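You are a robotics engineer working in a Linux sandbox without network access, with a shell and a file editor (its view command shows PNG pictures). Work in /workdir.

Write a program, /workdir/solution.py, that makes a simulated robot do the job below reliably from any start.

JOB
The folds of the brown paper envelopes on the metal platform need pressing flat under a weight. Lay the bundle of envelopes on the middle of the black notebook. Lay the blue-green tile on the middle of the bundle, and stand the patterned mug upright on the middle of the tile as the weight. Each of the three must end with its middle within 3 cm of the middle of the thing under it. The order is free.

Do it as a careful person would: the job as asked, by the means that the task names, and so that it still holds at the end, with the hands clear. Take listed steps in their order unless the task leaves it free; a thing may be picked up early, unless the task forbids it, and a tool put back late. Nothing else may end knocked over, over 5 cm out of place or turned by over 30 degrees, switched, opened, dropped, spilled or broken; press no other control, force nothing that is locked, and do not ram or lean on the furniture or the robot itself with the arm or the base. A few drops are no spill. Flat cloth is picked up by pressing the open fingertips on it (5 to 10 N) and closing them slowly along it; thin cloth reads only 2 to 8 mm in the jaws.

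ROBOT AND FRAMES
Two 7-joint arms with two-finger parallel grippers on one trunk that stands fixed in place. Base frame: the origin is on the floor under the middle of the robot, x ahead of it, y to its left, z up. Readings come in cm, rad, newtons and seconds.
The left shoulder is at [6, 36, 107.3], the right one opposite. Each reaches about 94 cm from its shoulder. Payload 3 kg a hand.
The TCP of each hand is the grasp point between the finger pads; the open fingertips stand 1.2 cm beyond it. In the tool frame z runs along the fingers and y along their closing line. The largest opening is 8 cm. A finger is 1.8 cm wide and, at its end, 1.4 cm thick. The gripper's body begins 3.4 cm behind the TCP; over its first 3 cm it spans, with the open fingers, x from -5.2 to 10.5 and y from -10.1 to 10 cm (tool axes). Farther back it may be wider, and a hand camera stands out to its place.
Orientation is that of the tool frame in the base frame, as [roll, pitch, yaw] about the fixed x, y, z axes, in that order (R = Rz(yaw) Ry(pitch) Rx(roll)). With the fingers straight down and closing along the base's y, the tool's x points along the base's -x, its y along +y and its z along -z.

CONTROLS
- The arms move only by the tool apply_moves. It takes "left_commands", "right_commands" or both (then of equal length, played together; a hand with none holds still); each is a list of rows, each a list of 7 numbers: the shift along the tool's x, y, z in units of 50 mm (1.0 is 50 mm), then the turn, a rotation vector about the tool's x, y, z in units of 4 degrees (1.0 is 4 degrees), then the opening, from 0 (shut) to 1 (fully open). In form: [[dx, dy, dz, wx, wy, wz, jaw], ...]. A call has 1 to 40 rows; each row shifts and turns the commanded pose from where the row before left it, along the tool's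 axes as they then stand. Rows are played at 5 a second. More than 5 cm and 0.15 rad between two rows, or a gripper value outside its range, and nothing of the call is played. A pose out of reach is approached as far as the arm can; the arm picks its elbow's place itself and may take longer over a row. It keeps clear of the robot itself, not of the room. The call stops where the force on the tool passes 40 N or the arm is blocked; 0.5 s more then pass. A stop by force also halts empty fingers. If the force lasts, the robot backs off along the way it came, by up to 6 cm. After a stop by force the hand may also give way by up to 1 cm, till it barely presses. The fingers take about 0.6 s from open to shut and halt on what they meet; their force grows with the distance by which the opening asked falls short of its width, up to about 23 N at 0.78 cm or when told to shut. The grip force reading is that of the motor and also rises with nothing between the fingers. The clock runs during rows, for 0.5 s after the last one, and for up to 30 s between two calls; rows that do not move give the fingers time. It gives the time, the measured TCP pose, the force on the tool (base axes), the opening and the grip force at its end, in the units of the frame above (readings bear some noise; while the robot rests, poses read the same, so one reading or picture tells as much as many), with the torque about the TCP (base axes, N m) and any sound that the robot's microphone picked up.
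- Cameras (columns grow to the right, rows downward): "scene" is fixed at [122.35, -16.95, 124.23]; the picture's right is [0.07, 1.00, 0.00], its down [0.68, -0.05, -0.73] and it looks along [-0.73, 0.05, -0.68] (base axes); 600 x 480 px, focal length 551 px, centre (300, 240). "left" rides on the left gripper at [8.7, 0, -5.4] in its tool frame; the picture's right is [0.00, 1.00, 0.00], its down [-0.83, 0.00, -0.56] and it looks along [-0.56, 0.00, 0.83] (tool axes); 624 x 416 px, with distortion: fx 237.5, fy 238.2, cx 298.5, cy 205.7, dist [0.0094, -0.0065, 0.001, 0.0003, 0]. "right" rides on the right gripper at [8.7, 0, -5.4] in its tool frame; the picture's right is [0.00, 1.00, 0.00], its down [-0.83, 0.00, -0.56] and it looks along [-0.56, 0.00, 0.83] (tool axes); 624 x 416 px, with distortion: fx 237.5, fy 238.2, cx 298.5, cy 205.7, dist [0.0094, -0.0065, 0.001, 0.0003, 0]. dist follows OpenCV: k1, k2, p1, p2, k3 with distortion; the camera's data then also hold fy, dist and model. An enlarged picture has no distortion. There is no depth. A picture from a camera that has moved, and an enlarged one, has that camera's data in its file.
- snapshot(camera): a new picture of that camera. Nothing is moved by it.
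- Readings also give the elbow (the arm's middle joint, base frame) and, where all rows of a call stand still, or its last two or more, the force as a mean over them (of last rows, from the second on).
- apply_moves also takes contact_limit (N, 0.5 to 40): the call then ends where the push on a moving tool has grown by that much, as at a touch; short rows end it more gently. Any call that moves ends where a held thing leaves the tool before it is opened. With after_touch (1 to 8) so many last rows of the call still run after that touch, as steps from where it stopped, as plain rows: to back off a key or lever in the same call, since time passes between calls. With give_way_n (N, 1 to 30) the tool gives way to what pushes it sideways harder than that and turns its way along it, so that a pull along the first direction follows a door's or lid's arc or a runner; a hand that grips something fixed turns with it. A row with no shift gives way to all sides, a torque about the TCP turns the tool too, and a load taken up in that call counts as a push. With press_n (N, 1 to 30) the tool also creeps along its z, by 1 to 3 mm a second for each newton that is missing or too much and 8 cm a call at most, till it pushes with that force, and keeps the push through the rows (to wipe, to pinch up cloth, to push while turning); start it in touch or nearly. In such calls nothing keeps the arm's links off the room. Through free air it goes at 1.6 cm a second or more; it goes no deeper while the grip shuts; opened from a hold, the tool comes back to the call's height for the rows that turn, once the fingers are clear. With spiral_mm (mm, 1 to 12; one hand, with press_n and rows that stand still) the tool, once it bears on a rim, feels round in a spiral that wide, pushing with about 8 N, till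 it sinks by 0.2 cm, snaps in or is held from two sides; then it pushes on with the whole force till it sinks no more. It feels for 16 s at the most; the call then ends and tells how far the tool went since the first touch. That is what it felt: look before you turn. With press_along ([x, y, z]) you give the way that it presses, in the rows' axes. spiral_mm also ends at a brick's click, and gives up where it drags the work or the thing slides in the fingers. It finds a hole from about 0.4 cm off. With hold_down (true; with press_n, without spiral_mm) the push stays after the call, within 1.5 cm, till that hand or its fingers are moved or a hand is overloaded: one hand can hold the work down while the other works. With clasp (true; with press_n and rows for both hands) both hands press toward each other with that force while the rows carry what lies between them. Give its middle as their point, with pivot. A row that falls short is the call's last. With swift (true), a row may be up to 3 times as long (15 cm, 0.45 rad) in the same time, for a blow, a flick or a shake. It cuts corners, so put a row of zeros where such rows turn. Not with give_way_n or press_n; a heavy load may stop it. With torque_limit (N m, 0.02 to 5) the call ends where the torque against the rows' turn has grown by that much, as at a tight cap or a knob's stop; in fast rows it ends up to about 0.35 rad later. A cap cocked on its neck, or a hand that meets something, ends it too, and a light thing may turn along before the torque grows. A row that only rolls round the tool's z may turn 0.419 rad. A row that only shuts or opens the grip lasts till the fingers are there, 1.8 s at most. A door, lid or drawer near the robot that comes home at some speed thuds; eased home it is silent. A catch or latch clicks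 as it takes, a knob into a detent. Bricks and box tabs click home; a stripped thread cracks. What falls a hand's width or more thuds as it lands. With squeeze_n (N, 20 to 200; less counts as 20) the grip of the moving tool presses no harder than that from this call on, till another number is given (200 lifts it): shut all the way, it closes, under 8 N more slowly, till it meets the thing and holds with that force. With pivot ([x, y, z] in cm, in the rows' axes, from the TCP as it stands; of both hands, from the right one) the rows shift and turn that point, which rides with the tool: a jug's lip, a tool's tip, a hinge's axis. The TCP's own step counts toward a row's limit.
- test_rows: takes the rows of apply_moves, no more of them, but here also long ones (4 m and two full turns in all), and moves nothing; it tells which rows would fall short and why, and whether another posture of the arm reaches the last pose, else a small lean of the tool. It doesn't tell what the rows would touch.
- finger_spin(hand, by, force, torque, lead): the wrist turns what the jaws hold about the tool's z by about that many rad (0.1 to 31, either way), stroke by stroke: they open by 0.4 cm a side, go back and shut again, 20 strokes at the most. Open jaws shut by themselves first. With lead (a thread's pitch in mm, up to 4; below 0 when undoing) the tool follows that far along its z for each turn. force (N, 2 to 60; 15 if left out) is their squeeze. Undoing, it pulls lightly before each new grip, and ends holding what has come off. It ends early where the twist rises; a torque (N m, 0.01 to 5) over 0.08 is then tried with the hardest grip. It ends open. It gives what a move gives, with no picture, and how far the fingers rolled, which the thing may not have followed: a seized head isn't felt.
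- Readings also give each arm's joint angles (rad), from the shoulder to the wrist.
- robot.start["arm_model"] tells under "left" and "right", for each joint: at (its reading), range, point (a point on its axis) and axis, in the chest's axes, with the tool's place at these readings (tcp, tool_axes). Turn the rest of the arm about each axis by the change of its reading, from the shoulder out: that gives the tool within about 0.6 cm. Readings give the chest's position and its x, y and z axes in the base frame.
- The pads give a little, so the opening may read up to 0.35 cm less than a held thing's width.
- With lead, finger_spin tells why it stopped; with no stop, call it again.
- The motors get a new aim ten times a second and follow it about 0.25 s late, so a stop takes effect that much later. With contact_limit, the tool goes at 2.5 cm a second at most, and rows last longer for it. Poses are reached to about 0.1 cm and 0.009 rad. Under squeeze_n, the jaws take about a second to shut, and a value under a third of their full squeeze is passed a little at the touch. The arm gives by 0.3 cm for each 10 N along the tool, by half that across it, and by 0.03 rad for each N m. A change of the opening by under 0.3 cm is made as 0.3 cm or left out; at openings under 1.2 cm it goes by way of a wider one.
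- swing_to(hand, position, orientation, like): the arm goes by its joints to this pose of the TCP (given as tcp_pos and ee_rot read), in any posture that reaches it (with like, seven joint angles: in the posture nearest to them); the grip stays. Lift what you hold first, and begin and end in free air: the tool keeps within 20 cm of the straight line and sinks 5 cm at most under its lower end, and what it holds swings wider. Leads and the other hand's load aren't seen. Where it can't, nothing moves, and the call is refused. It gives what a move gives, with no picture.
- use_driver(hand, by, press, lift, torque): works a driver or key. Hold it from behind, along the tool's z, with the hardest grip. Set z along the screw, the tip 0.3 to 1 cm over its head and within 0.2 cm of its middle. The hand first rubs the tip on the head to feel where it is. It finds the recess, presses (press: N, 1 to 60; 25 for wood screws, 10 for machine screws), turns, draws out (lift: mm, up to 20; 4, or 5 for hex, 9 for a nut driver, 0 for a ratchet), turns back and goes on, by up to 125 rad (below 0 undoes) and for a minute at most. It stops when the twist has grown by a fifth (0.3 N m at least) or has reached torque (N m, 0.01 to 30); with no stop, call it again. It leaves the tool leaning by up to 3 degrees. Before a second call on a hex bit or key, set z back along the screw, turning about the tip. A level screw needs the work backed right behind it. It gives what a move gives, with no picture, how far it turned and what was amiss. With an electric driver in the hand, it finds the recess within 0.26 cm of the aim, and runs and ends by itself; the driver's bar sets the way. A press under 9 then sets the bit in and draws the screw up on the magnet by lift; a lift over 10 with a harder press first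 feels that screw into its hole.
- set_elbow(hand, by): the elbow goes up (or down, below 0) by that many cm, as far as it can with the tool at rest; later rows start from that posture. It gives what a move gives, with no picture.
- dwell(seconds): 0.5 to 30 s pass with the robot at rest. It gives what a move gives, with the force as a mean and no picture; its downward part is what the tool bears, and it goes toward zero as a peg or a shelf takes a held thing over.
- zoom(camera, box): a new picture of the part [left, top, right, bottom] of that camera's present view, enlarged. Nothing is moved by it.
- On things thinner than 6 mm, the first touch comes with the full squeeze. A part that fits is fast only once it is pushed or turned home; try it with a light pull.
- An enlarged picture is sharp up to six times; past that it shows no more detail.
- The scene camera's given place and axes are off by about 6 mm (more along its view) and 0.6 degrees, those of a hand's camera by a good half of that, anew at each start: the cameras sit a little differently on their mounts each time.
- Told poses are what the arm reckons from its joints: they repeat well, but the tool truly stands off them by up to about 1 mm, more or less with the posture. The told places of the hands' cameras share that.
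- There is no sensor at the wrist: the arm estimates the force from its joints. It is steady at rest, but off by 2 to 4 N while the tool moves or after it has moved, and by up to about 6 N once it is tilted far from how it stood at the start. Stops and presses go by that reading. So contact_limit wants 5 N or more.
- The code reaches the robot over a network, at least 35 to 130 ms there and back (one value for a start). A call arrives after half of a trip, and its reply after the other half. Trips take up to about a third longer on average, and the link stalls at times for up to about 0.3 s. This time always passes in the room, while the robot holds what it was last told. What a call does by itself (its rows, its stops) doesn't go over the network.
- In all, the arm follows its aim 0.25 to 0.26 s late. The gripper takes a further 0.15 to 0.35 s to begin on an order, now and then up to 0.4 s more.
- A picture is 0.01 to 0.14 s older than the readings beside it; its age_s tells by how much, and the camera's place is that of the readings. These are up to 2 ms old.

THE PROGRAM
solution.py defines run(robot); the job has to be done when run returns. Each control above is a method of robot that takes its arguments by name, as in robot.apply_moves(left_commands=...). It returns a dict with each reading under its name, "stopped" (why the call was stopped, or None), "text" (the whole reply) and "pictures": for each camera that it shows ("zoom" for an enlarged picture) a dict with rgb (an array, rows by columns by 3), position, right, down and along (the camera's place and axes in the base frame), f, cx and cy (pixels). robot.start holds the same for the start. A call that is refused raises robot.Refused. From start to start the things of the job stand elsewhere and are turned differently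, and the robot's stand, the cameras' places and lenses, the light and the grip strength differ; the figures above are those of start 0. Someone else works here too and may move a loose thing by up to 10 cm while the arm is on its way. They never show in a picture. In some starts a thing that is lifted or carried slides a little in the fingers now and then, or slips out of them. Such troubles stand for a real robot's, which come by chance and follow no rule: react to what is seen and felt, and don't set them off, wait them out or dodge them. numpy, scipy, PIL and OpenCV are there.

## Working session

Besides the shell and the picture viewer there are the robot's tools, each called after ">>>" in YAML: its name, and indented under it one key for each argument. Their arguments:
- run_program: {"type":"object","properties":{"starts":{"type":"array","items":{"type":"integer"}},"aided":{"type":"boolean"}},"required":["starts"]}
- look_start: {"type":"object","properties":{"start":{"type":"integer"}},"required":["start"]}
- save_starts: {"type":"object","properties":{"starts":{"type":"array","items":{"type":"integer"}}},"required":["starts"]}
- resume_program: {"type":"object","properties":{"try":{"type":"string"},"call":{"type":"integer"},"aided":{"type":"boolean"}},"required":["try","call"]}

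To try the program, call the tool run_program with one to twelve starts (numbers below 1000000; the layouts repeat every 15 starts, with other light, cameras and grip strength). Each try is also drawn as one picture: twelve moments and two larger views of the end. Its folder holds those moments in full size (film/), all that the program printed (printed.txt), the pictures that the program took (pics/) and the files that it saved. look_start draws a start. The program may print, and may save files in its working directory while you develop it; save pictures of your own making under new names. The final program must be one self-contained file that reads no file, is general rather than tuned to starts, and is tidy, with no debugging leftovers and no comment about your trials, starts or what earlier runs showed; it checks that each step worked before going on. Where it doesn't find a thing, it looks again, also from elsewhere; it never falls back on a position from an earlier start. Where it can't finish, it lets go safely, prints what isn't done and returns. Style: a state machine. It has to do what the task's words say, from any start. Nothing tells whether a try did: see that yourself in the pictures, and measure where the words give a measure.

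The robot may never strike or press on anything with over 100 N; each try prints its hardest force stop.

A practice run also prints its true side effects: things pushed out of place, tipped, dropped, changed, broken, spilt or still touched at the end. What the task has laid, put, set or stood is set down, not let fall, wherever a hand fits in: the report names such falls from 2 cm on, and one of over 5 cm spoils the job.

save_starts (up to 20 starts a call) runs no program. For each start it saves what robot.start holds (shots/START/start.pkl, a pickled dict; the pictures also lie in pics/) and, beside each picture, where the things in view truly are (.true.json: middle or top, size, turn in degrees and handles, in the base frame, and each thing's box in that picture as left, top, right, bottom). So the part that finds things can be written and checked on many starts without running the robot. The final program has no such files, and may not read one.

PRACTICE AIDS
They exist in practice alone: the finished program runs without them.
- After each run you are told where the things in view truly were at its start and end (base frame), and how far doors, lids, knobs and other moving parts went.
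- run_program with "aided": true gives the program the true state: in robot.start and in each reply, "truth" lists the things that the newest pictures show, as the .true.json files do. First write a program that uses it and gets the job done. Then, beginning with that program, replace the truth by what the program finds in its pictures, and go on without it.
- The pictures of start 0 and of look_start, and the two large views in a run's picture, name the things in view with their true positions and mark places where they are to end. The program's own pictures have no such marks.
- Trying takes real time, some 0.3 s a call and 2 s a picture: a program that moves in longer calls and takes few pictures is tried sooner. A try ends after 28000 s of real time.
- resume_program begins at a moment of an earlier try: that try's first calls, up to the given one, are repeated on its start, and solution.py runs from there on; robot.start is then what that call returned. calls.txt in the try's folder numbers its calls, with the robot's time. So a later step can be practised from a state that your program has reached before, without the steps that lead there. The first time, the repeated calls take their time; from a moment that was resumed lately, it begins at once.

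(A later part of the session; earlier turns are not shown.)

View /workdir/m0.png

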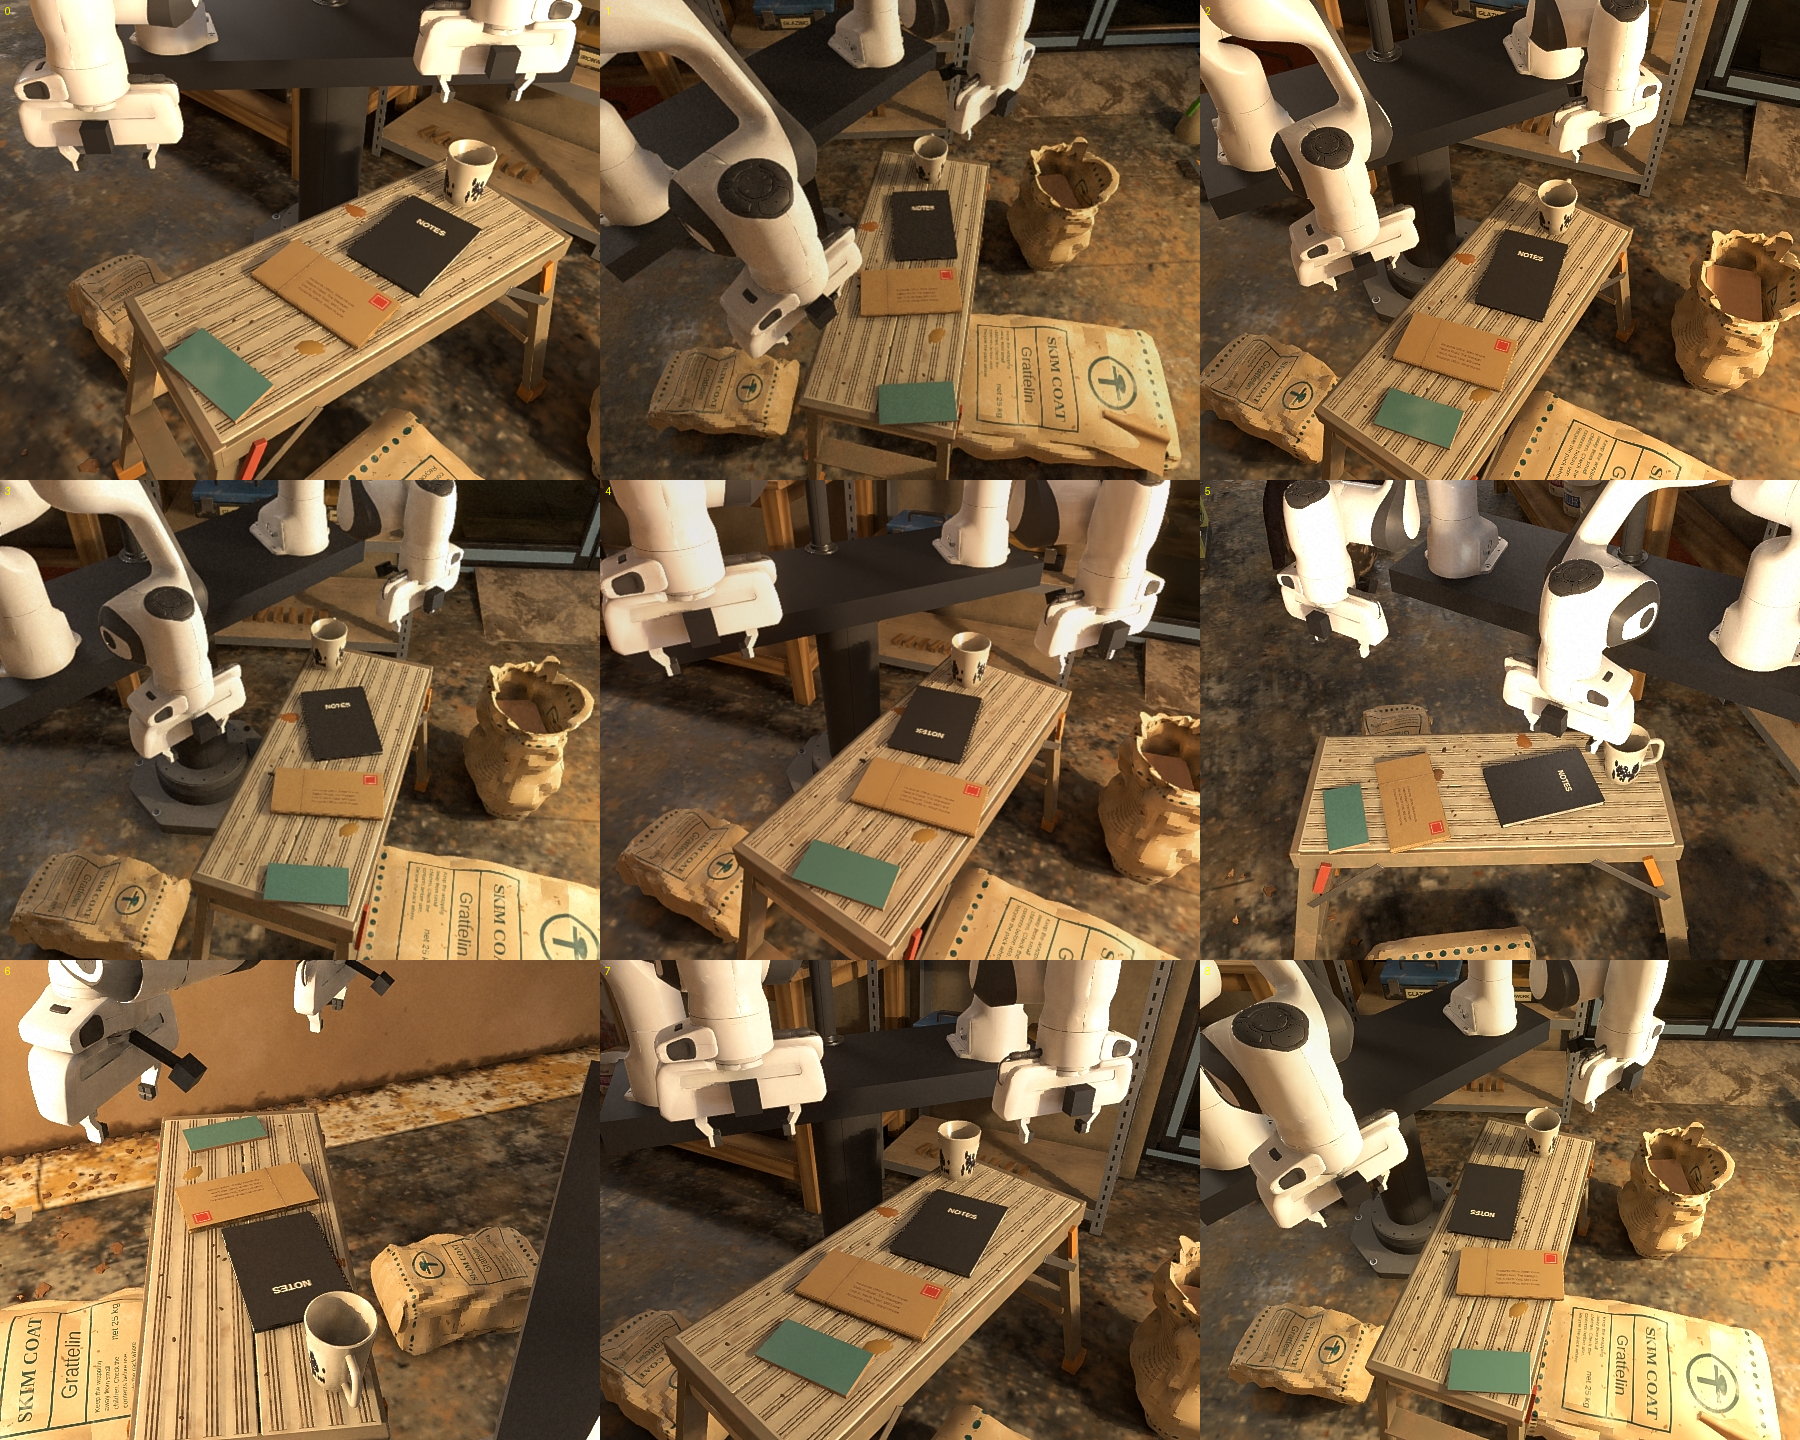

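View /workdir/m1.png

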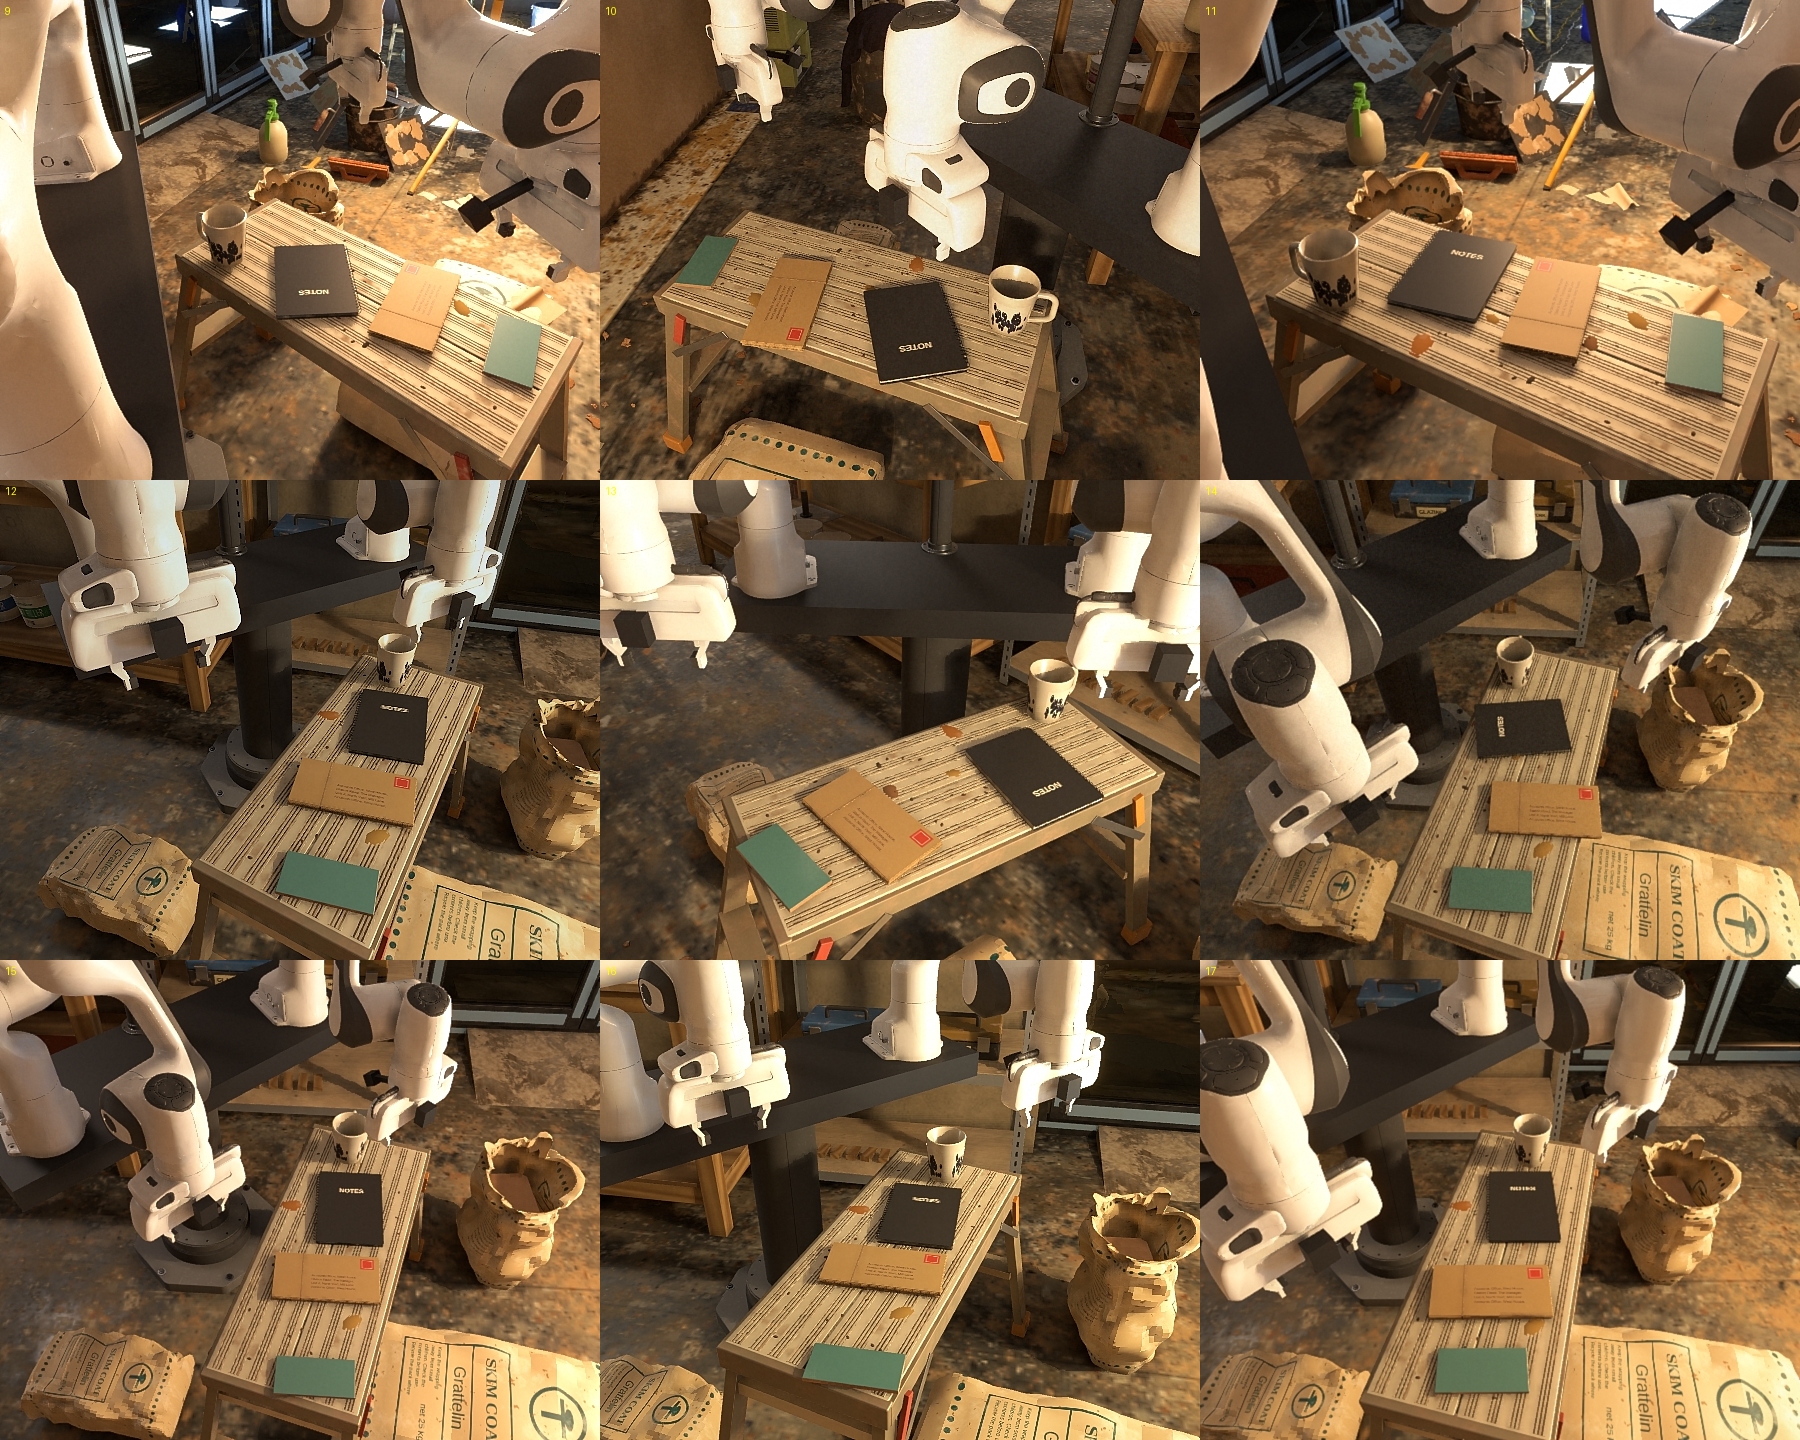

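```bash
mkdir -p /workdir/dev; cd /workdir; cat > dev/lib0.py <<'EOF'
import numpy as np, pickle
from scipy.spatial.transform import Rotation as Rot
np.set_printoptions(precision=2, suppress=True, linewidth=160)
UP=np.array([0,0,1.])
def unit(a): return np.array([np.cos(a),np.sin(a),0.])
def down(xdir, lean=0.0):
    """tool pointing down, tool x along xdir; lean>0: wrist leans toward +x"""
    x=np.array([xdir[0],xdir[1],0.]); x/=np.linalg.norm(x); z=-UP; y=np.cross(z,x)
    R=np.stack([x,y,z],1)
    return R@Rot.from_rotvec([0,-lean,0]).as_matrix()
class B:
    def __init__(s,robot):
        s.r=robot; s.s=robot.start; s.jaw={h:min(1,s.s[h+'_gripper_width']/8) for h in('left','right')}; s.truth={}; s.upd(s.s)
    def upd(s,rep):
        if 'left_tcp_pos' in rep: s.s=rep
        tr=rep.get('truth')
        if tr:
            for t in (tr['things'] if isinstance(tr,dict) else tr): s.truth[t['name']]=t
        return rep
    def pose(s,h): return np.array(s.s[h+'_tcp_pos'],float), Rot.from_euler('xyz',s.s[h+'_ee_rot']).as_matrix()
    def rows(s,h,p,R,n=None,step=3.,jaw=None,frm=None):
        p0,R0=frm or s.pose(h)
        w=Rot.from_matrix(R0.T@R).as_rotvec()
        m=max(1,int(np.ceil(max(np.linalg.norm(p-p0)/step,np.linalg.norm(w)/0.13))))
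        if n is None: n=m
        out=[]
        for i in range(n):
            Ri=R0@Rot.from_rotvec(w*i/n).as_matrix()
            out.append([*(Ri.T@(p-p0)/n/5),*(np.degrees(w)/n/4),s.jaw[h] if jaw is None else jaw])
        return [[float(v) for v in r] for r in out]
    def go(s,tg,step=3.,tail=0,tag='',**kw):
        n=max(len(s.rows(h,*t,step=step)) for h,t in tg.items())
        cmd={h+'_commands':s.rows(h,*t,n=n)+[[0,0,0,0,0,0,s.jaw[h]]]*tail for h,t in tg.items()}
        rep=s.upd(s.r.apply_moves(**cmd,**kw)); s.show(tag,tg); return rep
    def still(s,hs,n=3,tag='',**kw):
        rep=s.upd(s.r.apply_moves(**{h+'_commands':[[0,0,0,0,0,0,s.jaw[h]]]*n for h in hs},**kw)); s.show(tag); return rep
    def show(s,tag,tg={}):
        print('--',tag,'t',s.s['t'],'stopped',s.s['stopped'],'pics',list(s.s.get('pictures',{})))
        for h in('left','right'):
            e=''
            if h in tg: e='err %s %.3f'%(s.pose(h)[0]-tg[h][0],Rot.from_matrix(s.pose(h)[1].T@tg[h][1]).magnitude())
            print('   ',h,s.s[h+'_tcp_pos'],'F',s.s[h+'_ft_force'],'T',s.s[h+'_wrist_torque'],'w',s.s[h+'_gripper_width'],s.s[h+'_gripper_force'],e)
        extra=[l for l in s.s['text'].split('\n') if not l.startswith(('left_','right_','chest','t:'))]
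        if extra: print('    TEXT',extra)
    def tr(s,n):
        t=s.truth[n]; print('    truth',n,t['centre'],t['yaw'],t['tilt'],t['foot_top_z']); return np.array(t['centre']),np.radians(t['yaw'])
EOF
cat > dev/e1.py <<'EOF'
def run(robot):
    b=B(robot)
    c,a=b.tr('bundle of envelopes'); nb,_=b.tr('notebook')
    n=unit(a+np.pi/2); lean=np.radians(12); Z=56.8
    Rs={'left':down(n,lean),'right':down(-n,lean)}; sg={'left':1,'right':-1}
    def at(h,c,gap,z):
        # inner tip edge at gap from the side, lowest point at z
        R=Rs[h]; p=c+sg[h]*n*(5.7+gap); p[2]=z+1.8*np.sin(lean)
        return p-R@np.array([-0.9,0,1.2]),R
    b.go({h:at(h,c,8,Z+20) for h in sg},tag='over')
    b.go({h:at(h,c,0.7,Z+4) for h in sg},tag='near')
    b.upd(robot.snapshot(camera='scene'))
    print(b.s['text'])
    b.go({h:at(h,c,0.7,Z+0.6) for h in sg},tag='low',step=1)
    for h in sg:
        b.go({h:at(h,c,0.7,Z-0.6)},tag='touch'+h,step=0.1,contact_limit=6)
    b.go({h:at(h,c,0.7,Z+0.15) for h in sg},tag='up',step=1)
    b.go({h:at(h,c,0.1,Z+0.15) for h in sg},tag='in',step=0.3)
    b.tr('bundle of envelopes')
    def piv():
        pr,Rr=b.pose('right'); pl,_=b.pose('left')
        return [float(v) for v in Rr.T@((pl-pr)/2)]
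    b.still(sg,8,tag='clasp',clasp=True,press_n=8,pivot=piv())
    b.tr('bundle of envelopes')
    def carry(d,step,tag,**kw):
        b.go({h:(b.pose(h)[0]+d,b.pose(h)[1]) for h in sg},step=step,tag=tag,clasp=True,press_n=8,pivot=piv(),**kw)
        b.upd(robot.snapshot(camera='scene'))
        return b.tr('bundle of envelopes')[0]
    c=carry(UP*2.3,0.4,'lift')
    c=carry((nb-c)*[1,1,0],1,'carry')
    c=carry(-UP*1.0,0.2,'lower')
    b.go({h:(b.pose(h)[0]+sg[h]*n*1.2,Rs[h]) for h in sg},step=0.4,tag='open')
    b.go({h:(b.pose(h)[0]+sg[h]*n*3+UP*15,Rs[h]) for h in sg},tag='away')
    b.tr('bundle of envelopes')
EOF
cat dev/lib0.py dev/e1.py > solution.py
```

```text
(no output)
```

>>> run_program:
  starts: [0]
  aided: true

```text
start 0: the program ran to its end; ended at 29 s after 17 calls; force stops 0; side effects: none; picture: runs/002_start0/film.png
truly, at the start (base frame, cm): bundle of envelopes middle [64.3, -8.5, 57.5], turned 45.0 degrees; notebook middle [53.7, 8.4, 57.5], turned 45.0 degrees; glazed tile middle [78.7, -24.9, 57.2], turned 45.0 degrees; patterned mug middle [40.2, 21.9, 62.1], turned 127.0 degrees
truly, at the end (base frame, cm): bundle of envelopes middle [64.5, -8.7, 57.5], turned 45.0 degrees; notebook middle [49.2, 4.6, 57.5], turned 45.0 degrees; glazed tile middle [78.7, -24.9, 57.2], turned 45.0 degrees; patterned mug middle [36.9, 25.8, 62.1], turned 132.0 degrees; hop-up platform middle [58.7, -1.4, 28.4], turned -60.0 degrees
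turn about the tool's z of: [4.189, -2.967]", "right joints allow a turn about the tool's z of: [4.538, -1.92]"]
    truth bundle of envelopes [64.3, -8.5, 57.5] 45.0 0 [56.8, 58.2]
-- lift t 19.2 stopped None pics []
    left [60.0, -4.27, 60.67] F [-0.2, 1.9, -1.9] T [-0.19, 0.07, 0.01] w 8.02 0.0 err [ 0.5  -0.54  0.1 ] 0.007
    right [68.58, -12.76, 60.65] F [0.0, -2.1, -2.3] T [0.3, -0.12, -0.03] w 8.02 0.0 err [-0.52  0.61 -0.13] 0.005
    TEXT ["left joints allow a turn about the tool's z of: [4.189, -2.793]", "right joints allow a turn about the tool's z of: [1.92, -1.92]"]
    truth bundle of envelopes [64.5, -8.7, 57.5] 45.0 0 [56.8, 58.2]
-- carry t 24.2 stopped None pics []
    left [48.89, 13.05, 60.74] F [0.7, 0.5, -1.2] T [-0.01, 0.01, -0.04] w 8.02 0.0 err [-0.31  0.22  0.07] 0.001
    right [57.99, 4.02, 60.61] F [-0.3, 0.7, 1.3] T [-0.09, -0.16, -0.05] w 8.02 0.1 err [ 0.21 -0.32 -0.04] 0.003
    TEXT ["left joints allow a turn about the tool's z of: [4.712, -1.92]", "right joints allow a turn about the tool's z of: [4.363, -2.269]"]
    truth bundle of envelopes [64.5, -8.7, 57.5] 45.0 0 [56.8, 58.2]
-- lower t 26.0 stopped None pics []
    left [49.74, 12.2, 59.74] F [-1.2, 1.4, 0.4] T [-0.09, 0.02, -0.01] w 8.02 0.0 err [ 0.85 -0.85  0.  ] 0.000
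    right [57.04, 5.01, 59.67] F [0.1, -1.2, 0.5] T [0.16, -0.15, 0.0] w 8.02 0.1 err [-0.95  0.99  0.06] 0.003
    TEXT ["left joints allow a turn about the tool's z of: [4.887, -1.571]", "right joints allow a turn about the tool's z of: [2.094, -2.269]"]
    truth bundle of envelopes [64.5, -8.7, 57.5] 45.0 0 [56.8, 58.2]
-- open t 27.3 stopped None pics []
    left [48.94, 12.99, 59.79] F [1.3, 0.1, -1.1] T [-0.02, 0.24, 0.08] w 8.02 0.0 err [ 0.05 -0.06  0.05] 0.001
    right [57.94, 4.14, 59.62] F [-2.6, 0.4, 0.0] T [-0.07, -0.38, -0.15] w 8.02 0.0 err [ 0.05 -0.02 -0.05] 0.004
    TEXT ["left joints allow a turn about the tool's z of: [4.712, -1.92]", "right joints allow a turn about the tool's z of: [4.363, -2.269]"]
-- away t 29.1 stopped None pics []
    left [46.79, 15.06, 74.72] F [0.6, 1.5, -1.2] T [-0.11, 0.22, -0.09] w 8.02 0.0 err [-0.03 -0.05 -0.07] 0.002
    right [60.05, 1.91, 74.57] F [-0.9, 0.6, -2.4] T [0.01, -0.15, -0.1] w 8.02 0.0 err [-0.01 -0.11 -0.05] 0.003
    TEXT ["left joints allow a turn about the tool's z of: [4.363, -3.491]", "right joints allow a turn about the tool's z of: [4.363, -2.269]"]
    truth bundle of envelopes [64.5, -8.7, 57.5] 45.0 0 [56.8, 58.2]
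```

```bash
cd /workdir; ls runs/002_start0 runs/002_start0/*/; grep -v "joints allow" runs/002_start0/printed.txt | head -70; cat runs/002_start0/calls.txt | cut -c1-200
```

```text
runs/002_start0:
calls.txt
film
film.png
pics
printed.txt
solution.py

runs/002_start0/film/:
00_0s.png
01_6s.png
02_6s.png
03_7s.png
04_13s.png
05_19s.png
06_19s.png
07_19s.png
08_24s.png
09_26s.png
10_26s.png
11_29s.png

runs/002_start0/pics/:
000_left.json
000_left.png
000_right.json
000_right.png
000_scene.json
000_scene.png
004_scene.json
004_scene.png
014_scene.json
014_scene.png
016_scene.json
016_scene.png
018_scene.json
018_scene.png
    truth bundle of envelopes [64.3, -8.5, 57.5] 45.0 0 [56.8, 58.2]
    truth notebook [53.7, 8.4, 57.5] 45.0 0 [56.8, 58.1]
-- over t 4.6 stopped None pics []
    left [53.78, 1.98, 78.12] F [-0.4, 1.1, -1.5] T [-0.14, 0.13, 0.0] w 8.02 0.1 err [-0.03 -0.01 -0.04] 0.002
    right [74.7, -18.95, 78.18] F [-0.3, -2.0, -2.1] T [0.26, -0.11, 0.0] w 8.02 0.0 err [-0.09  0.04  0.02] 0.004
-- near t 6.4 stopped None pics []
    left [58.99, -3.25, 62.27] F [0.4, 0.8, -0.9] T [-0.04, 0.09, -0.02] w 8.02 0.0 err [ 0.01 -0.07  0.11] 0.001
    right [69.65, -13.77, 62.12] F [1.3, -0.9, 0.6] T [0.16, 0.12, 0.12] w 8.02 0.1 err [ 0.03  0.05 -0.04] 0.002
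t: 6.4
left_tcp_pos: [58.99, -3.25, 62.27]
left_ee_rot: [3.142, 0.209, 2.356]
left_ft_force: [0.4, 0.8, -0.9]
left_wrist_torque: [-0.04, 0.09, -0.02]
left_gripper_width: 8.02
left_gripper_force: 0.0
left_joint angles: [0.545, 1.117, 0.075, 1.67, -0.161, 0.152, -0.059]
left_elbow: [33.11, 18.9, 113.71]
right_tcp_pos: [69.65, -13.77, 62.12]
right_ee_rot: [-3.14, 0.208, -0.784]
right_ft_force: [1.3, -0.9, 0.6]
right_wrist_torque: [0.16, 0.12, 0.12]
right_gripper_width: 8.02
right_gripper_force: 0.1
right_joint angles: [-0.063, 1.293, 0.454, 1.33, -0.419, 0.733, -1.92]
right_elbow: [38.6, -34.4, 108.8]
chest position: [-0.03, -0.01, 107.31]
chest axes: [[1.0, 0.0, 0.0002], [0.0, 1.0, 0.0], [-0.0002, 0.0, 1.0]]
-- low t 8.0 stopped None pics []
    left [58.98, -3.16, 58.72] F [-0.7, 0.7, -0.8] T [-0.07, -0.07, -0.16] w 8.02 0.1 err [ 0.    0.02 -0.04] 0.002
    right [69.66, -13.86, 58.77] F [-0.2, -3.2, -1.0] T [0.39, -0.08, -0.03] w 8.02 0.0 err [ 0.04 -0.04  0.01] 0.002
-- touchleft t 10.3 stopped stopped in row 9 (left hand): the force on the tool changed by as much as was asked; the commanded pose now lies on the row's line, as far along as the tool got pics []
    left [58.99, -3.15, 58.28] F [0.1, 0.9, -0.6] T [-0.02, 0.05, -0.18] w 8.02 0.0 err [0.01 0.03 0.72] 0.001
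    right [69.65, -13.87, 58.78] F [-0.2, -3.2, -1.1] T [0.39, -0.08, -0.04] w 8.02 0.1 
-- touchright t 13.2 stopped stopped in row 11 (right hand): the force on the tool changed by as much as was asked; the commanded pose now lies on the row's line, as far along as the tool got pics []
    left [59.0, -3.16, 58.29] F [0.1, 0.9, -0.7] T [-0.01, 0.05, -0.18] w 8.02 0.2 
    right [69.7, -13.83, 58.25] F [0.5, -2.2, -0.6] T [0.29, 0.05, 0.0] w 8.02 0.0 err [ 0.08 -0.01  0.69] 0.002
-- up t 14.0 stopped None pics []
    left [58.99, -3.15, 58.28] F [0.1, 0.9, -0.7] T [-0.01, 0.05, -0.18] w 8.02 0.1 err [ 0.01  0.03 -0.03] 0.002
    right [69.61, -13.83, 58.26] F [1.6, -1.8, -1.2] T [0.29, 0.12, -0.01] w 8.02 0.1 err [-0.01 -0.01 -0.05] 0.003
-- in t 15.2 stopped None pics []
    left [59.37, -3.59, 58.31] F [-1.0, 0.8, -0.9] T [-0.14, -0.07, -0.16] w 8.02 0.0 err [-0.03  0.01 -0.  ] 0.002
    right [69.17, -13.4, 58.36] F [1.2, -2.0, -1.3] T [0.34, 0.07, 0.05] w 8.02 0.2 err [-0.03  0.    0.05] 0.003
    truth bundle of envelopes [64.3, -8.5, 57.5] 45.0 0 [56.8, 58.2]
-- clasp t 17.4 stopped None pics []
    left [59.5, -3.73, 58.27] F [-5.3, 6.8, 0.4] T [-0.22, 0.04, -0.2] w 8.02 0.0 
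    right [69.1, -13.37, 58.48] F [6.0, -6.2, -2.4] T [0.17, 0.04, 0.02] w 8.02 0.1 
    truth bundle of envelopes [64.3, -8.5, 57.5] 45.0 0 [56.8, 58.2]
-- lift t 19.2 stopped None pics []
    left [60.0, -4.27, 60.67] F [-0.2, 1.9, -1.9] T [-0.19, 0.07, 0.01] w 8.02 0.0 err [ 0.5  -0.54  0.1 ] 0.007
    right [68.58, -12.76, 60.65] F [0.0, -2.1, -2.3] T [0.3, -0.12, -0.03] w 8.02 0.0 err [-0.52  0.61 -0.13] 0.005
    truth bundle of envelopes [64.5, -8.7, 57.5] 45.0 0 [56.8, 58.2]
-- carry t 24.2 stopped None pics []
    left [48.89, 13.05, 60.74] F [0.7, 0.5, -1.2] T [-0.01, 0.01, -0.04] w 8.02 0.0 err [-0.31  0.22  0.07] 0.001
    right [57.99, 4.02, 60.61] F [-0.3, 0.7, 1.3] T [-0.09, -0.16, -0.05] w 8.02 0.1 err [ 0.21 -0.32 -0.04] 0.003
    truth bundle of envelopes [64.5, -8.7, 57.5] 45.0 0 [56.8, 58.2]
-- lower t 26.0 stopped None pics []
    left [49.74, 12.2, 59.74] F [-1.2, 1.4, 0.4] T [-0.09, 0.02, -0.01] w 8.02 0.0 err [ 0.85 -0.85  0.  ] 0.000
    right [57.04, 5.01, 59.67] F [0.1, -1.2, 0.5] T [0.16, -0.15, 0.0] w 8.02 0.1 err [-0.95  0.99  0.06] 0.003
    truth bundle of envelopes [64.5, -8.7, 57.5] 45.0 0 [56.8, 58.2]
-- open t 27.3 stopped None pics []
    left [48.94, 12.99, 59.79] F [1.3, 0.1, -1.1] T [-0.02, 0.24, 0.08] w 8.02 0.0 err [ 0.05 -0.06  0.05] 0.001
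    right [57.94, 4.14, 59.62] F [-2.6, 0.4, 0.0] T [-0.07, -0.38, -0.15] w 8.02 0.0 err [ 0.05 -0.02 -0.05] 0.004
-- away t 29.1 stopped None pics []
    left [46.79, 15.06, 74.72] F [0.6, 1.5, -1.2] T [-0.11, 0.22, -0.09] w 8.02 0.0 err [-0.03 -0.05 -0.07] 0.002
    right [60.05, 1.91, 74.57] F [-0.9, 0.6, -2.4] T [0.01, -0.15, -0.1] w 8.02 0.0 err [-0.01 -0.11 -0.05] 0.003
    truth bundle of envelopes [64.5, -8.7, 57.5] 45.0 0 [56.8, 58.2]
1 4.6 s apply_moves
2 6.4 s apply_moves
3 6.5 s snapshot
4 8.0 s apply_moves
5 10.3 s apply_moves
6 13.2 s apply_moves
7 14.0 s apply_moves
8 15.2 s apply_moves
9 17.4 s apply_moves
10 19.2 s apply_moves
11 19.4 s snapshot
12 24.2 s apply_moves
13 24.3 s snapshot
14 26.0 s apply_moves
15 26.1 s snapshot
16 27.3 s apply_moves
17 29.1 s apply_moves
```

View /workdir/runs/002_start0/film.png

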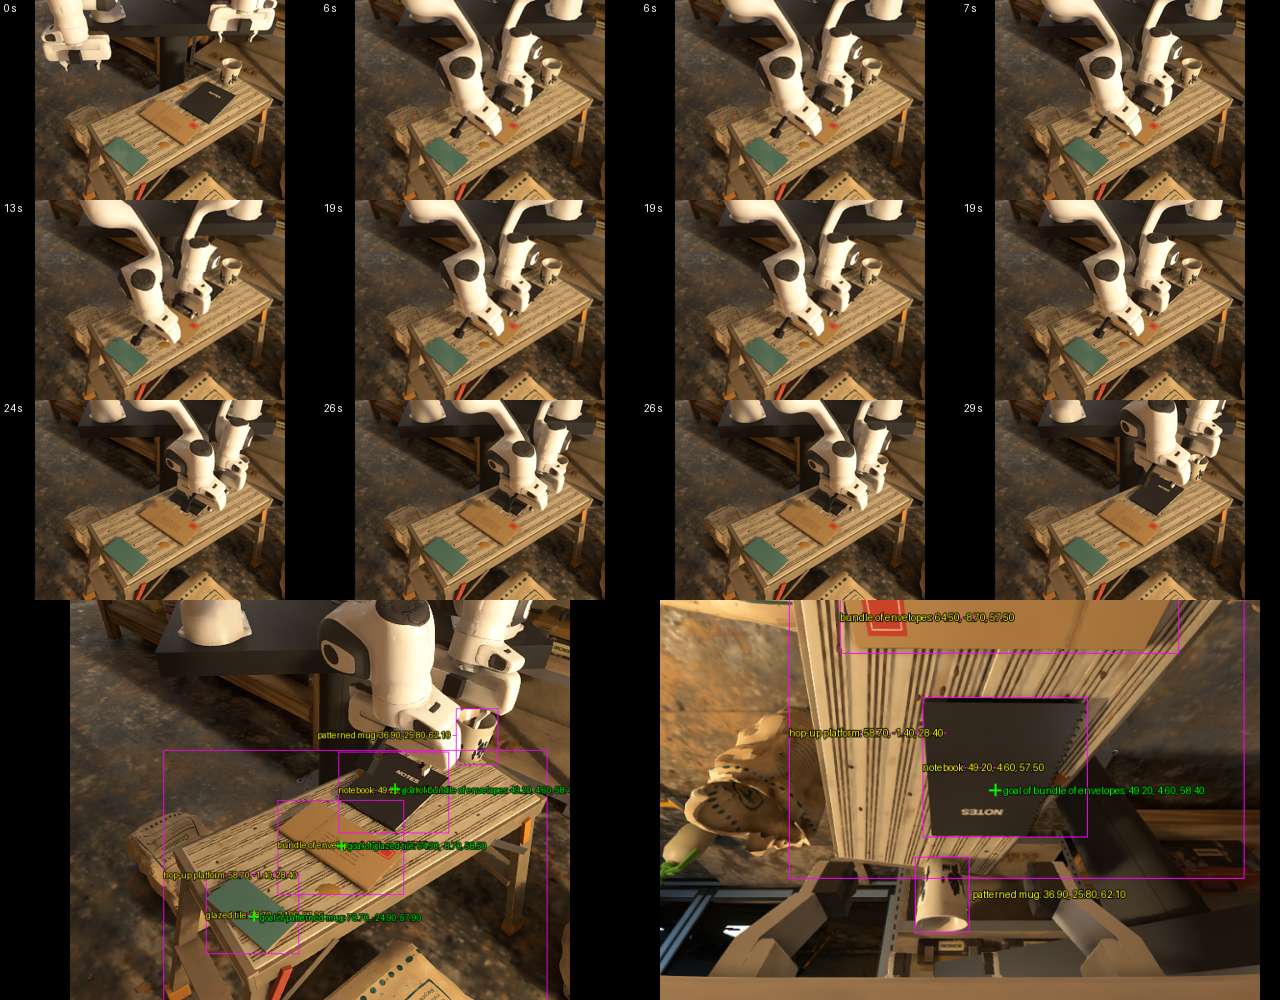

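```bash
cd /workdir; sed -i "s/if not l.startswith(('left_','right_','chest','t:'))/if not l.startswith(('left','right','chest','t:'))/" dev/lib0.py; cat > dev/e2.py <<'EOF'
def run(robot):
    b=B(robot)
    sg={'left':1,'right':-1}; n=unit(np.radians(135))
    def piv():
        pr,Rr=b.pose('right'); pl,_=b.pose('left')
        return [float(v) for v in Rr.T@((pl-pr)/2)]
    b.show('start')
    for i in range(8):
        b.go({h:(b.pose(h)[0]+UP*0.25,b.pose(h)[1]) for h in sg},step=0.1,tail=2,tag='lift',clasp=True,press_n=10,pivot=piv())
        b.upd(robot.snapshot(camera='left'))
        b.tr('bundle of envelopes')
        if i in(0,4): robot.zoom(camera='left',box=[130,220,280,320])
EOF
cat dev/lib0.py dev/e2.py > solution.py
```

```text
(no output)
```

>>> resume_program:
  try: "runs/002_start0"
  call: 9
  aided: true

```text
start 0: the program ran to its end; ended at 32 s after 18 calls; force stops 0; side effects: none; picture: runs/003_start0/film.png
truly, at the start (base frame, cm): bundle of envelopes middle [64.3, -8.5, 57.5], turned 45.0 degrees; notebook middle [53.7, 8.4, 57.5], turned 45.0 degrees; glazed tile middle [78.7, -24.9, 57.2], turned 45.0 degrees; patterned mug middle [40.2, 21.9, 62.1], turned 127.0 degrees
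truly, at the end (base frame, cm): bundle of envelopes middle [64.6, -8.8, 57.5], turned 46.0 degrees; notebook middle [49.2, 4.6, 57.5], turned 45.0 degrees; glazed tile middle [78.7, -24.9, 57.2], turned 45.0 degrees; patterned mug middle [40.2, 21.9, 62.1], turned 127.0 degrees; hop-up platform middle [58.7, -1.4, 28.4], turned -60.0 degrees
lopes [64.3, -8.5, 57.5] 45.0 0 [56.8, 58.2]
-- lift t 20.9 stopped None pics []
    left [59.5, -3.77, 58.57] F [-6.5, 7.2, -2.3] T [-0.1, 0.1, -0.17] w 8.02 0.0 err [ 0.   -0.02 -0.04] 0.002
    right [69.13, -13.38, 59.01] F [7.2, -6.3, -2.4] T [-0.05, -0.04, 0.01] w 8.02 0.1 err [ 0.   -0.02 -0.01] 0.000
    truth bundle of envelopes [64.3, -8.5, 57.5] 45.0 0 [56.8, 58.2]
-- lift t 22.7 stopped None pics []
    left [59.48, -3.76, 58.78] F [-6.4, 7.2, -2.3] T [-0.07, 0.1, -0.16] w 8.02 0.0 err [-0.02  0.01 -0.04] 0.002
    right [69.19, -13.32, 59.23] F [7.3, -7.6, -1.5] T [0.0, -0.08, -0.03] w 8.02 0.1 err [ 0.06  0.06 -0.03] 0.002
    truth bundle of envelopes [64.3, -8.5, 57.6] 45.0 0 [56.8, 58.3]
-- lift t 24.5 stopped None pics []
    left [60.0, -4.19, 59.25] F [-3.2, 4.9, -1.4] T [-0.23, 0.0, 0.04] w 8.02 0.1 err [ 0.52 -0.43  0.22] 0.008
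    right [68.66, -12.83, 59.54] F [4.0, -3.7, 3.5] T [0.01, -0.05, -0.1] w 7.98 0.0 err [-0.53  0.49  0.06] 0.006
    truth bundle of envelopes [64.8, -9.0, 57.5] 45.0 0 [56.8, 58.2]
-- lift t 26.2 stopped None pics []
    left [60.58, -4.84, 59.58] F [-2.1, 1.4, 0.0] T [-0.1, -0.13, -0.05] w 8.02 0.0 err [ 0.58 -0.65  0.08] 0.004
    right [67.99, -12.19, 59.63] F [1.2, -1.3, 2.3] T [0.22, -0.1, -0.03] w 8.02 0.1 err [-0.67  0.64 -0.16] 0.006
    truth bundle of envelopes [64.6, -9.0, 57.5] 46.0 0 [56.8, 58.2]
-- lift t 28.1 stopped None pics []
    left [61.34, -5.52, 59.7] F [0.4, 1.1, -0.5] T [-0.15, 0.14, 0.0] w 8.02 0.0 err [ 0.76 -0.68 -0.13] 0.002
    right [67.23, -11.58, 59.79] F [0.6, -0.5, -1.2] T [0.13, 0.05, -0.04] w 8.02 0.1 err [-0.76  0.61 -0.09] 0.007
    TEXT ['the left wrist leant on something, up to 7 N']
    truth bundle of envelopes [64.5, -8.8, 57.5] 46.0 0 [56.8, 58.2]
-- lift t 29.9 stopped None pics []
    left [61.59, -5.66, 59.81] F [-3.8, 10.4, -0.3] T [-0.53, -0.04, -0.06] w 8.02 0.0 err [ 0.25 -0.14 -0.14] 0.014
    right [67.05, -11.53, 60.15] F [3.0, -9.7, -1.8] T [0.69, 0.07, 0.16] w 8.02 0.1 err [-0.18  0.05  0.11] 0.018
    TEXT ['the left wrist leant on something, up to 19 N']
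    truth bundle of envelopes [64.6, -8.8, 57.5] 46.0 0 [56.8, 58.2]
-- lift t 31.6 stopped None pics []
    left [61.58, -5.63, 60.09] F [-2.7, 11.5, -1.9] T [-0.56, 0.01, -0.02] w 8.02 0.0 err [-0.01  0.03  0.03] 0.003
    right [67.09, -11.51, 60.44] F [3.0, -11.7, -1.6] T [0.88, 0.21, 0.12] w 8.02 0.1 err [0.04 0.02 0.04] 0.003
    truth bundle of envelopes [64.6, -8.8, 57.5] 46.0 0 [56.8, 58.2]
```

```bash
cd /workdir; head -8 runs/003_start0/printed.txt; ls runs/003_start0/pics | grep png; python3 -c "
from PIL import Image
import glob
f=sorted(glob.glob('runs/003_start0/pics/*.png'))
z=[x for x in f if 'zoom' in x]; l=[x for x in f if 'left' in x and 'zoom' not in x]
im=Image.new('RGB',(1248,832))
for i,x in enumerate([l[1],z[0],l[4],z[1]]):
    p=Image.open(x); print(x,p.size); im.paste(p.resize((624,416)),((i%2)*624,(i//2)*416))
im.save('v.png')
"; cat runs/003_start0/pics/*zoom*.json
```

```text
-- start t 17.4 stopped None pics []
    left [59.47, -3.74, 58.27] F [-5.3, 6.8, 0.4] T [-0.22, 0.04, -0.2] w 8.02 0.1 
    right [69.1, -13.36, 58.47] F [6.0, -6.2, -2.4] T [0.17, 0.04, 0.02] w 8.02 0.1 
-- lift t 19.0 stopped None pics []
    left [59.5, -3.75, 58.36] F [-6.2, 7.5, -2.3] T [-0.2, 0.11, -0.22] w 8.02 0.1 err [ 0.03 -0.01 -0.16] 0.003
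    right [69.13, -13.36, 58.77] F [6.2, -6.4, -2.8] T [0.07, -0.06, -0.02] w 8.02 0.0 err [0.03 0.   0.05] 0.003
    truth bundle of envelopes [64.3, -8.5, 57.5] 45.0 0 [56.8, 58.2]
-- lift t 20.9 stopped None pics []
015_left.png
016_zoom.png
018_left.png
020_left.png
023_left.png
025_left.png
026_zoom.png
028_left.png
031_left.png
033_left.png
runs/003_start0/pics/018_left.png (624, 416)
runs/003_start0/pics/016_zoom.png (624, 414)
runs/003_start0/pics/025_left.png (624, 416)
runs/003_start0/pics/026_zoom.png (624, 414)
{"position": [52.77, 3.14, 61.83], "right": [0.7066, 0.7076, 0.0025], "down": [0.4932, -0.4952, 0.7153], "along": [0.5073, -0.5042, -0.6989], "f": 988.1, "cx": 700.0, "cy": -58.8, "age_s": 0.042}{"position": [53.8, 2.07, 62.94], "right": [0.7059, 0.7083, 0.0033], "down": [0.4887, -0.4903, 0.7218], "along": [0.5128, -0.5079, -0.6922], "f": 988.1, "cx": 700.0, "cy": -58.8, "age_s": 0.03}
```

View /workdir/v.png

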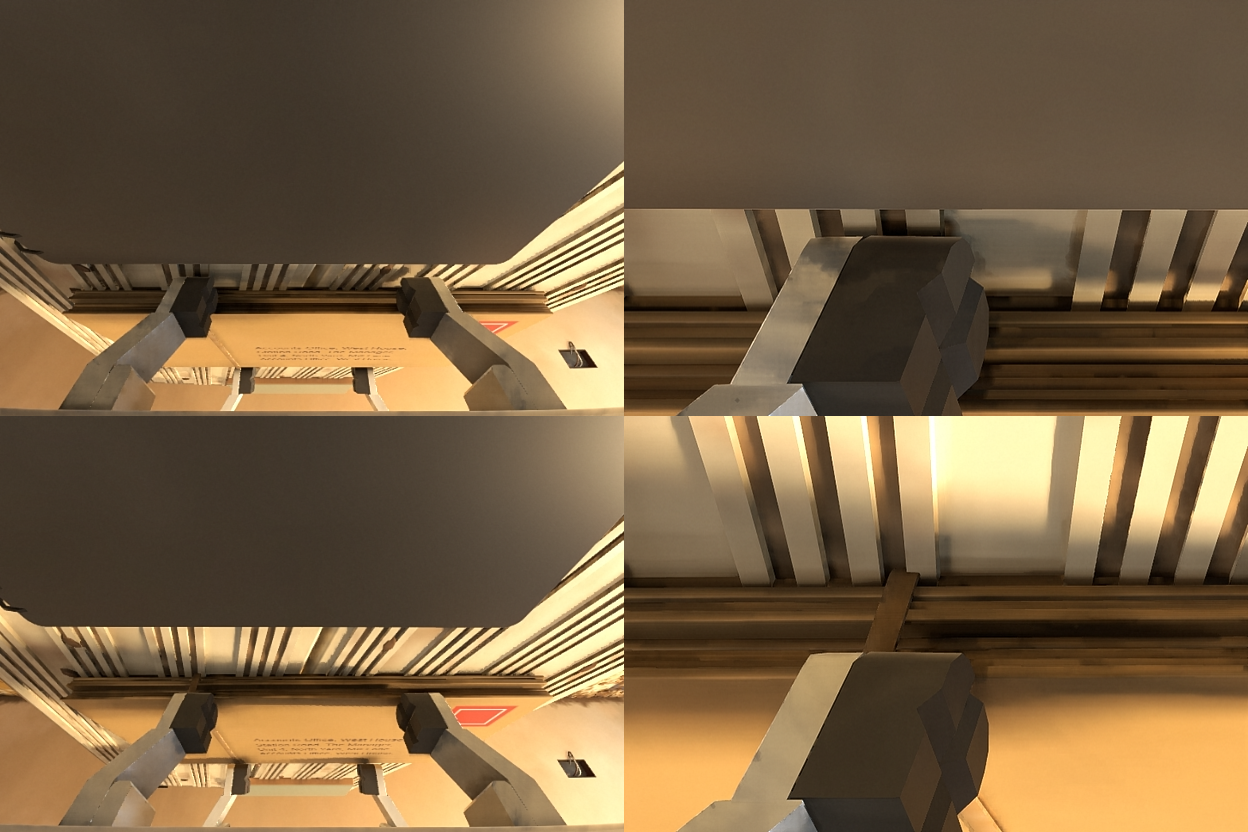

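```bash
cd /workdir; cat > dev/e3.py <<'EOF'
def run(robot):
    b=B(robot)
    sg={'left':1,'right':-1}; n=unit(np.radians(135))
    def piv():
        pr,Rr=b.pose('right'); pl,_=b.pose('left')
        return [float(v) for v in Rr.T@((pl-pr)/2)]
    b.still(sg,8,tag='clasp',clasp=True,press_n=22,pivot=piv())
    for i in range(4):
        b.go({h:(b.pose(h)[0]+UP*0.25,b.pose(h)[1]) for h in sg},step=0.1,tail=2,tag='lift')
        b.upd(robot.snapshot(camera='left'))
        b.tr('bundle of envelopes')
    for i in range(2):
        b.upd(robot.dwell(seconds=3)); b.show('dwell')
        b.upd(robot.snapshot(camera='left'))
        b.tr('bundle of envelopes')
EOF
cat dev/lib0.py dev/e3.py > solution.py
```

```text
(no output)
```

>>> resume_program:
  try: "runs/002_start0"
  call: 9
  aided: true

```text
start 0: the program ran to its end; ended at 34 s after 13 calls; force stops 0; side effects: envelope bundle is still touched; picture: runs/004_start0/film.png
truly, at the start (base frame, cm): bundle of envelopes middle [64.3, -8.5, 57.5], turned 45.0 degrees; notebook middle [53.7, 8.4, 57.5], turned 45.0 degrees; glazed tile middle [78.7, -24.9, 57.2], turned 45.0 degrees; patterned mug middle [40.2, 21.9, 62.1], turned 127.0 degrees
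truly, at the end (base frame, cm): bundle of envelopes middle [64.3, -8.6, 57.9], turned 45.0 degrees; notebook middle [49.2, 4.6, 57.5], turned 45.0 degrees; glazed tile middle [78.7, -24.9, 57.2], turned 45.0 degrees; patterned mug middle [40.2, 21.9, 62.1], turned 127.0 degrees; hop-up platform middle [58.7, -1.4, 28.4], turned -60.0 degrees
-- clasp t 19.6 stopped None pics []
    left [59.7, -3.85, 58.26] F [-14.4, 16.3, 7.0] T [-0.11, 0.27, -0.25] w 8.02 0.1 
    right [69.2, -13.5, 58.78] F [15.4, -14.6, -1.2] T [-0.1, -0.13, 0.08] w 8.02 0.0 
-- lift t 21.2 stopped None pics []
    left [59.65, -3.87, 58.26] F [-14.9, 16.7, 2.3] T [-0.06, 0.21, -0.22] w 8.02 0.0 err [-0.05 -0.02 -0.25] 0.004
    right [69.22, -13.45, 58.98] F [15.4, -15.5, -0.2] T [-0.11, -0.17, 0.13] w 8.02 0.1 err [ 0.02  0.05 -0.05] 0.001
    truth bundle of envelopes [64.4, -8.6, 57.8] 45.0 3 [56.8, 58.8]
-- lift t 23.0 stopped None pics []
    left [59.62, -3.83, 58.33] F [-13.5, 15.2, -2.8] T [-0.04, 0.18, -0.2] w 8.02 0.0 err [-0.03  0.04 -0.18] 0.000
    right [69.15, -13.42, 59.22] F [13.9, -15.2, 1.6] T [0.01, -0.15, 0.06] w 8.02 0.0 err [-0.07  0.03 -0.01] 0.001
    truth bundle of envelopes [64.3, -8.6, 57.9] 45.0 4 [56.8, 59.0]
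-- lift t 24.7 stopped None pics []
    left [59.61, -3.79, 58.48] F [-13.6, 14.7, -3.8] T [0.0, 0.15, -0.2] w 8.02 0.2 err [-0.01  0.04 -0.1 ] 0.002
    right [69.1, -13.37, 59.45] F [13.7, -14.6, 1.8] T [-0.13, -0.22, 0.02] w 8.02 0.0 err [-0.05  0.05 -0.02] 0.001
    truth bundle of envelopes [64.3, -8.6, 57.9] 45.0 4 [56.8, 59.0]
-- lift t 26.5 stopped None pics []
    left [59.57, -3.83, 58.75] F [-14.0, 14.6, -3.3] T [0.02, 0.18, -0.2] w 8.02 0.1 err [-0.04 -0.04  0.02] 0.000
    right [69.1, -13.46, 59.66] F [13.8, -14.0, 2.0] T [-0.03, -0.22, 0.03] w 8.02 0.0 err [ 0.   -0.09 -0.04] 0.000
    truth bundle of envelopes [64.3, -8.6, 57.9] 45.0 4 [56.8, 59.0]
-- dwell t 30.2 stopped None pics []
    left [59.57, -3.83, 58.76] F [-14.0, 14.6, -3.3] T [0.02, 0.17, -0.2] w 8.02 0.0 
    right [69.09, -13.46, 59.66] F [13.8, -13.9, 2.0] T [-0.04, -0.22, 0.04] w 8.02 0.2 
    truth bundle of envelopes [64.3, -8.6, 57.9] 45.0 4 [56.8, 59.0]
-- dwell t 34.0 stopped None pics []
    left [59.57, -3.83, 58.76] F [-14.1, 14.7, -3.3] T [0.02, 0.17, -0.2] w 8.02 0.1 
    right [69.09, -13.46, 59.66] F [13.8, -13.9, 2.0] T [-0.07, -0.22, 0.05] w 8.02 0.0 
    truth bundle of envelopes [64.3, -8.6, 57.9] 45.0 4 [56.8, 59.0]
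```

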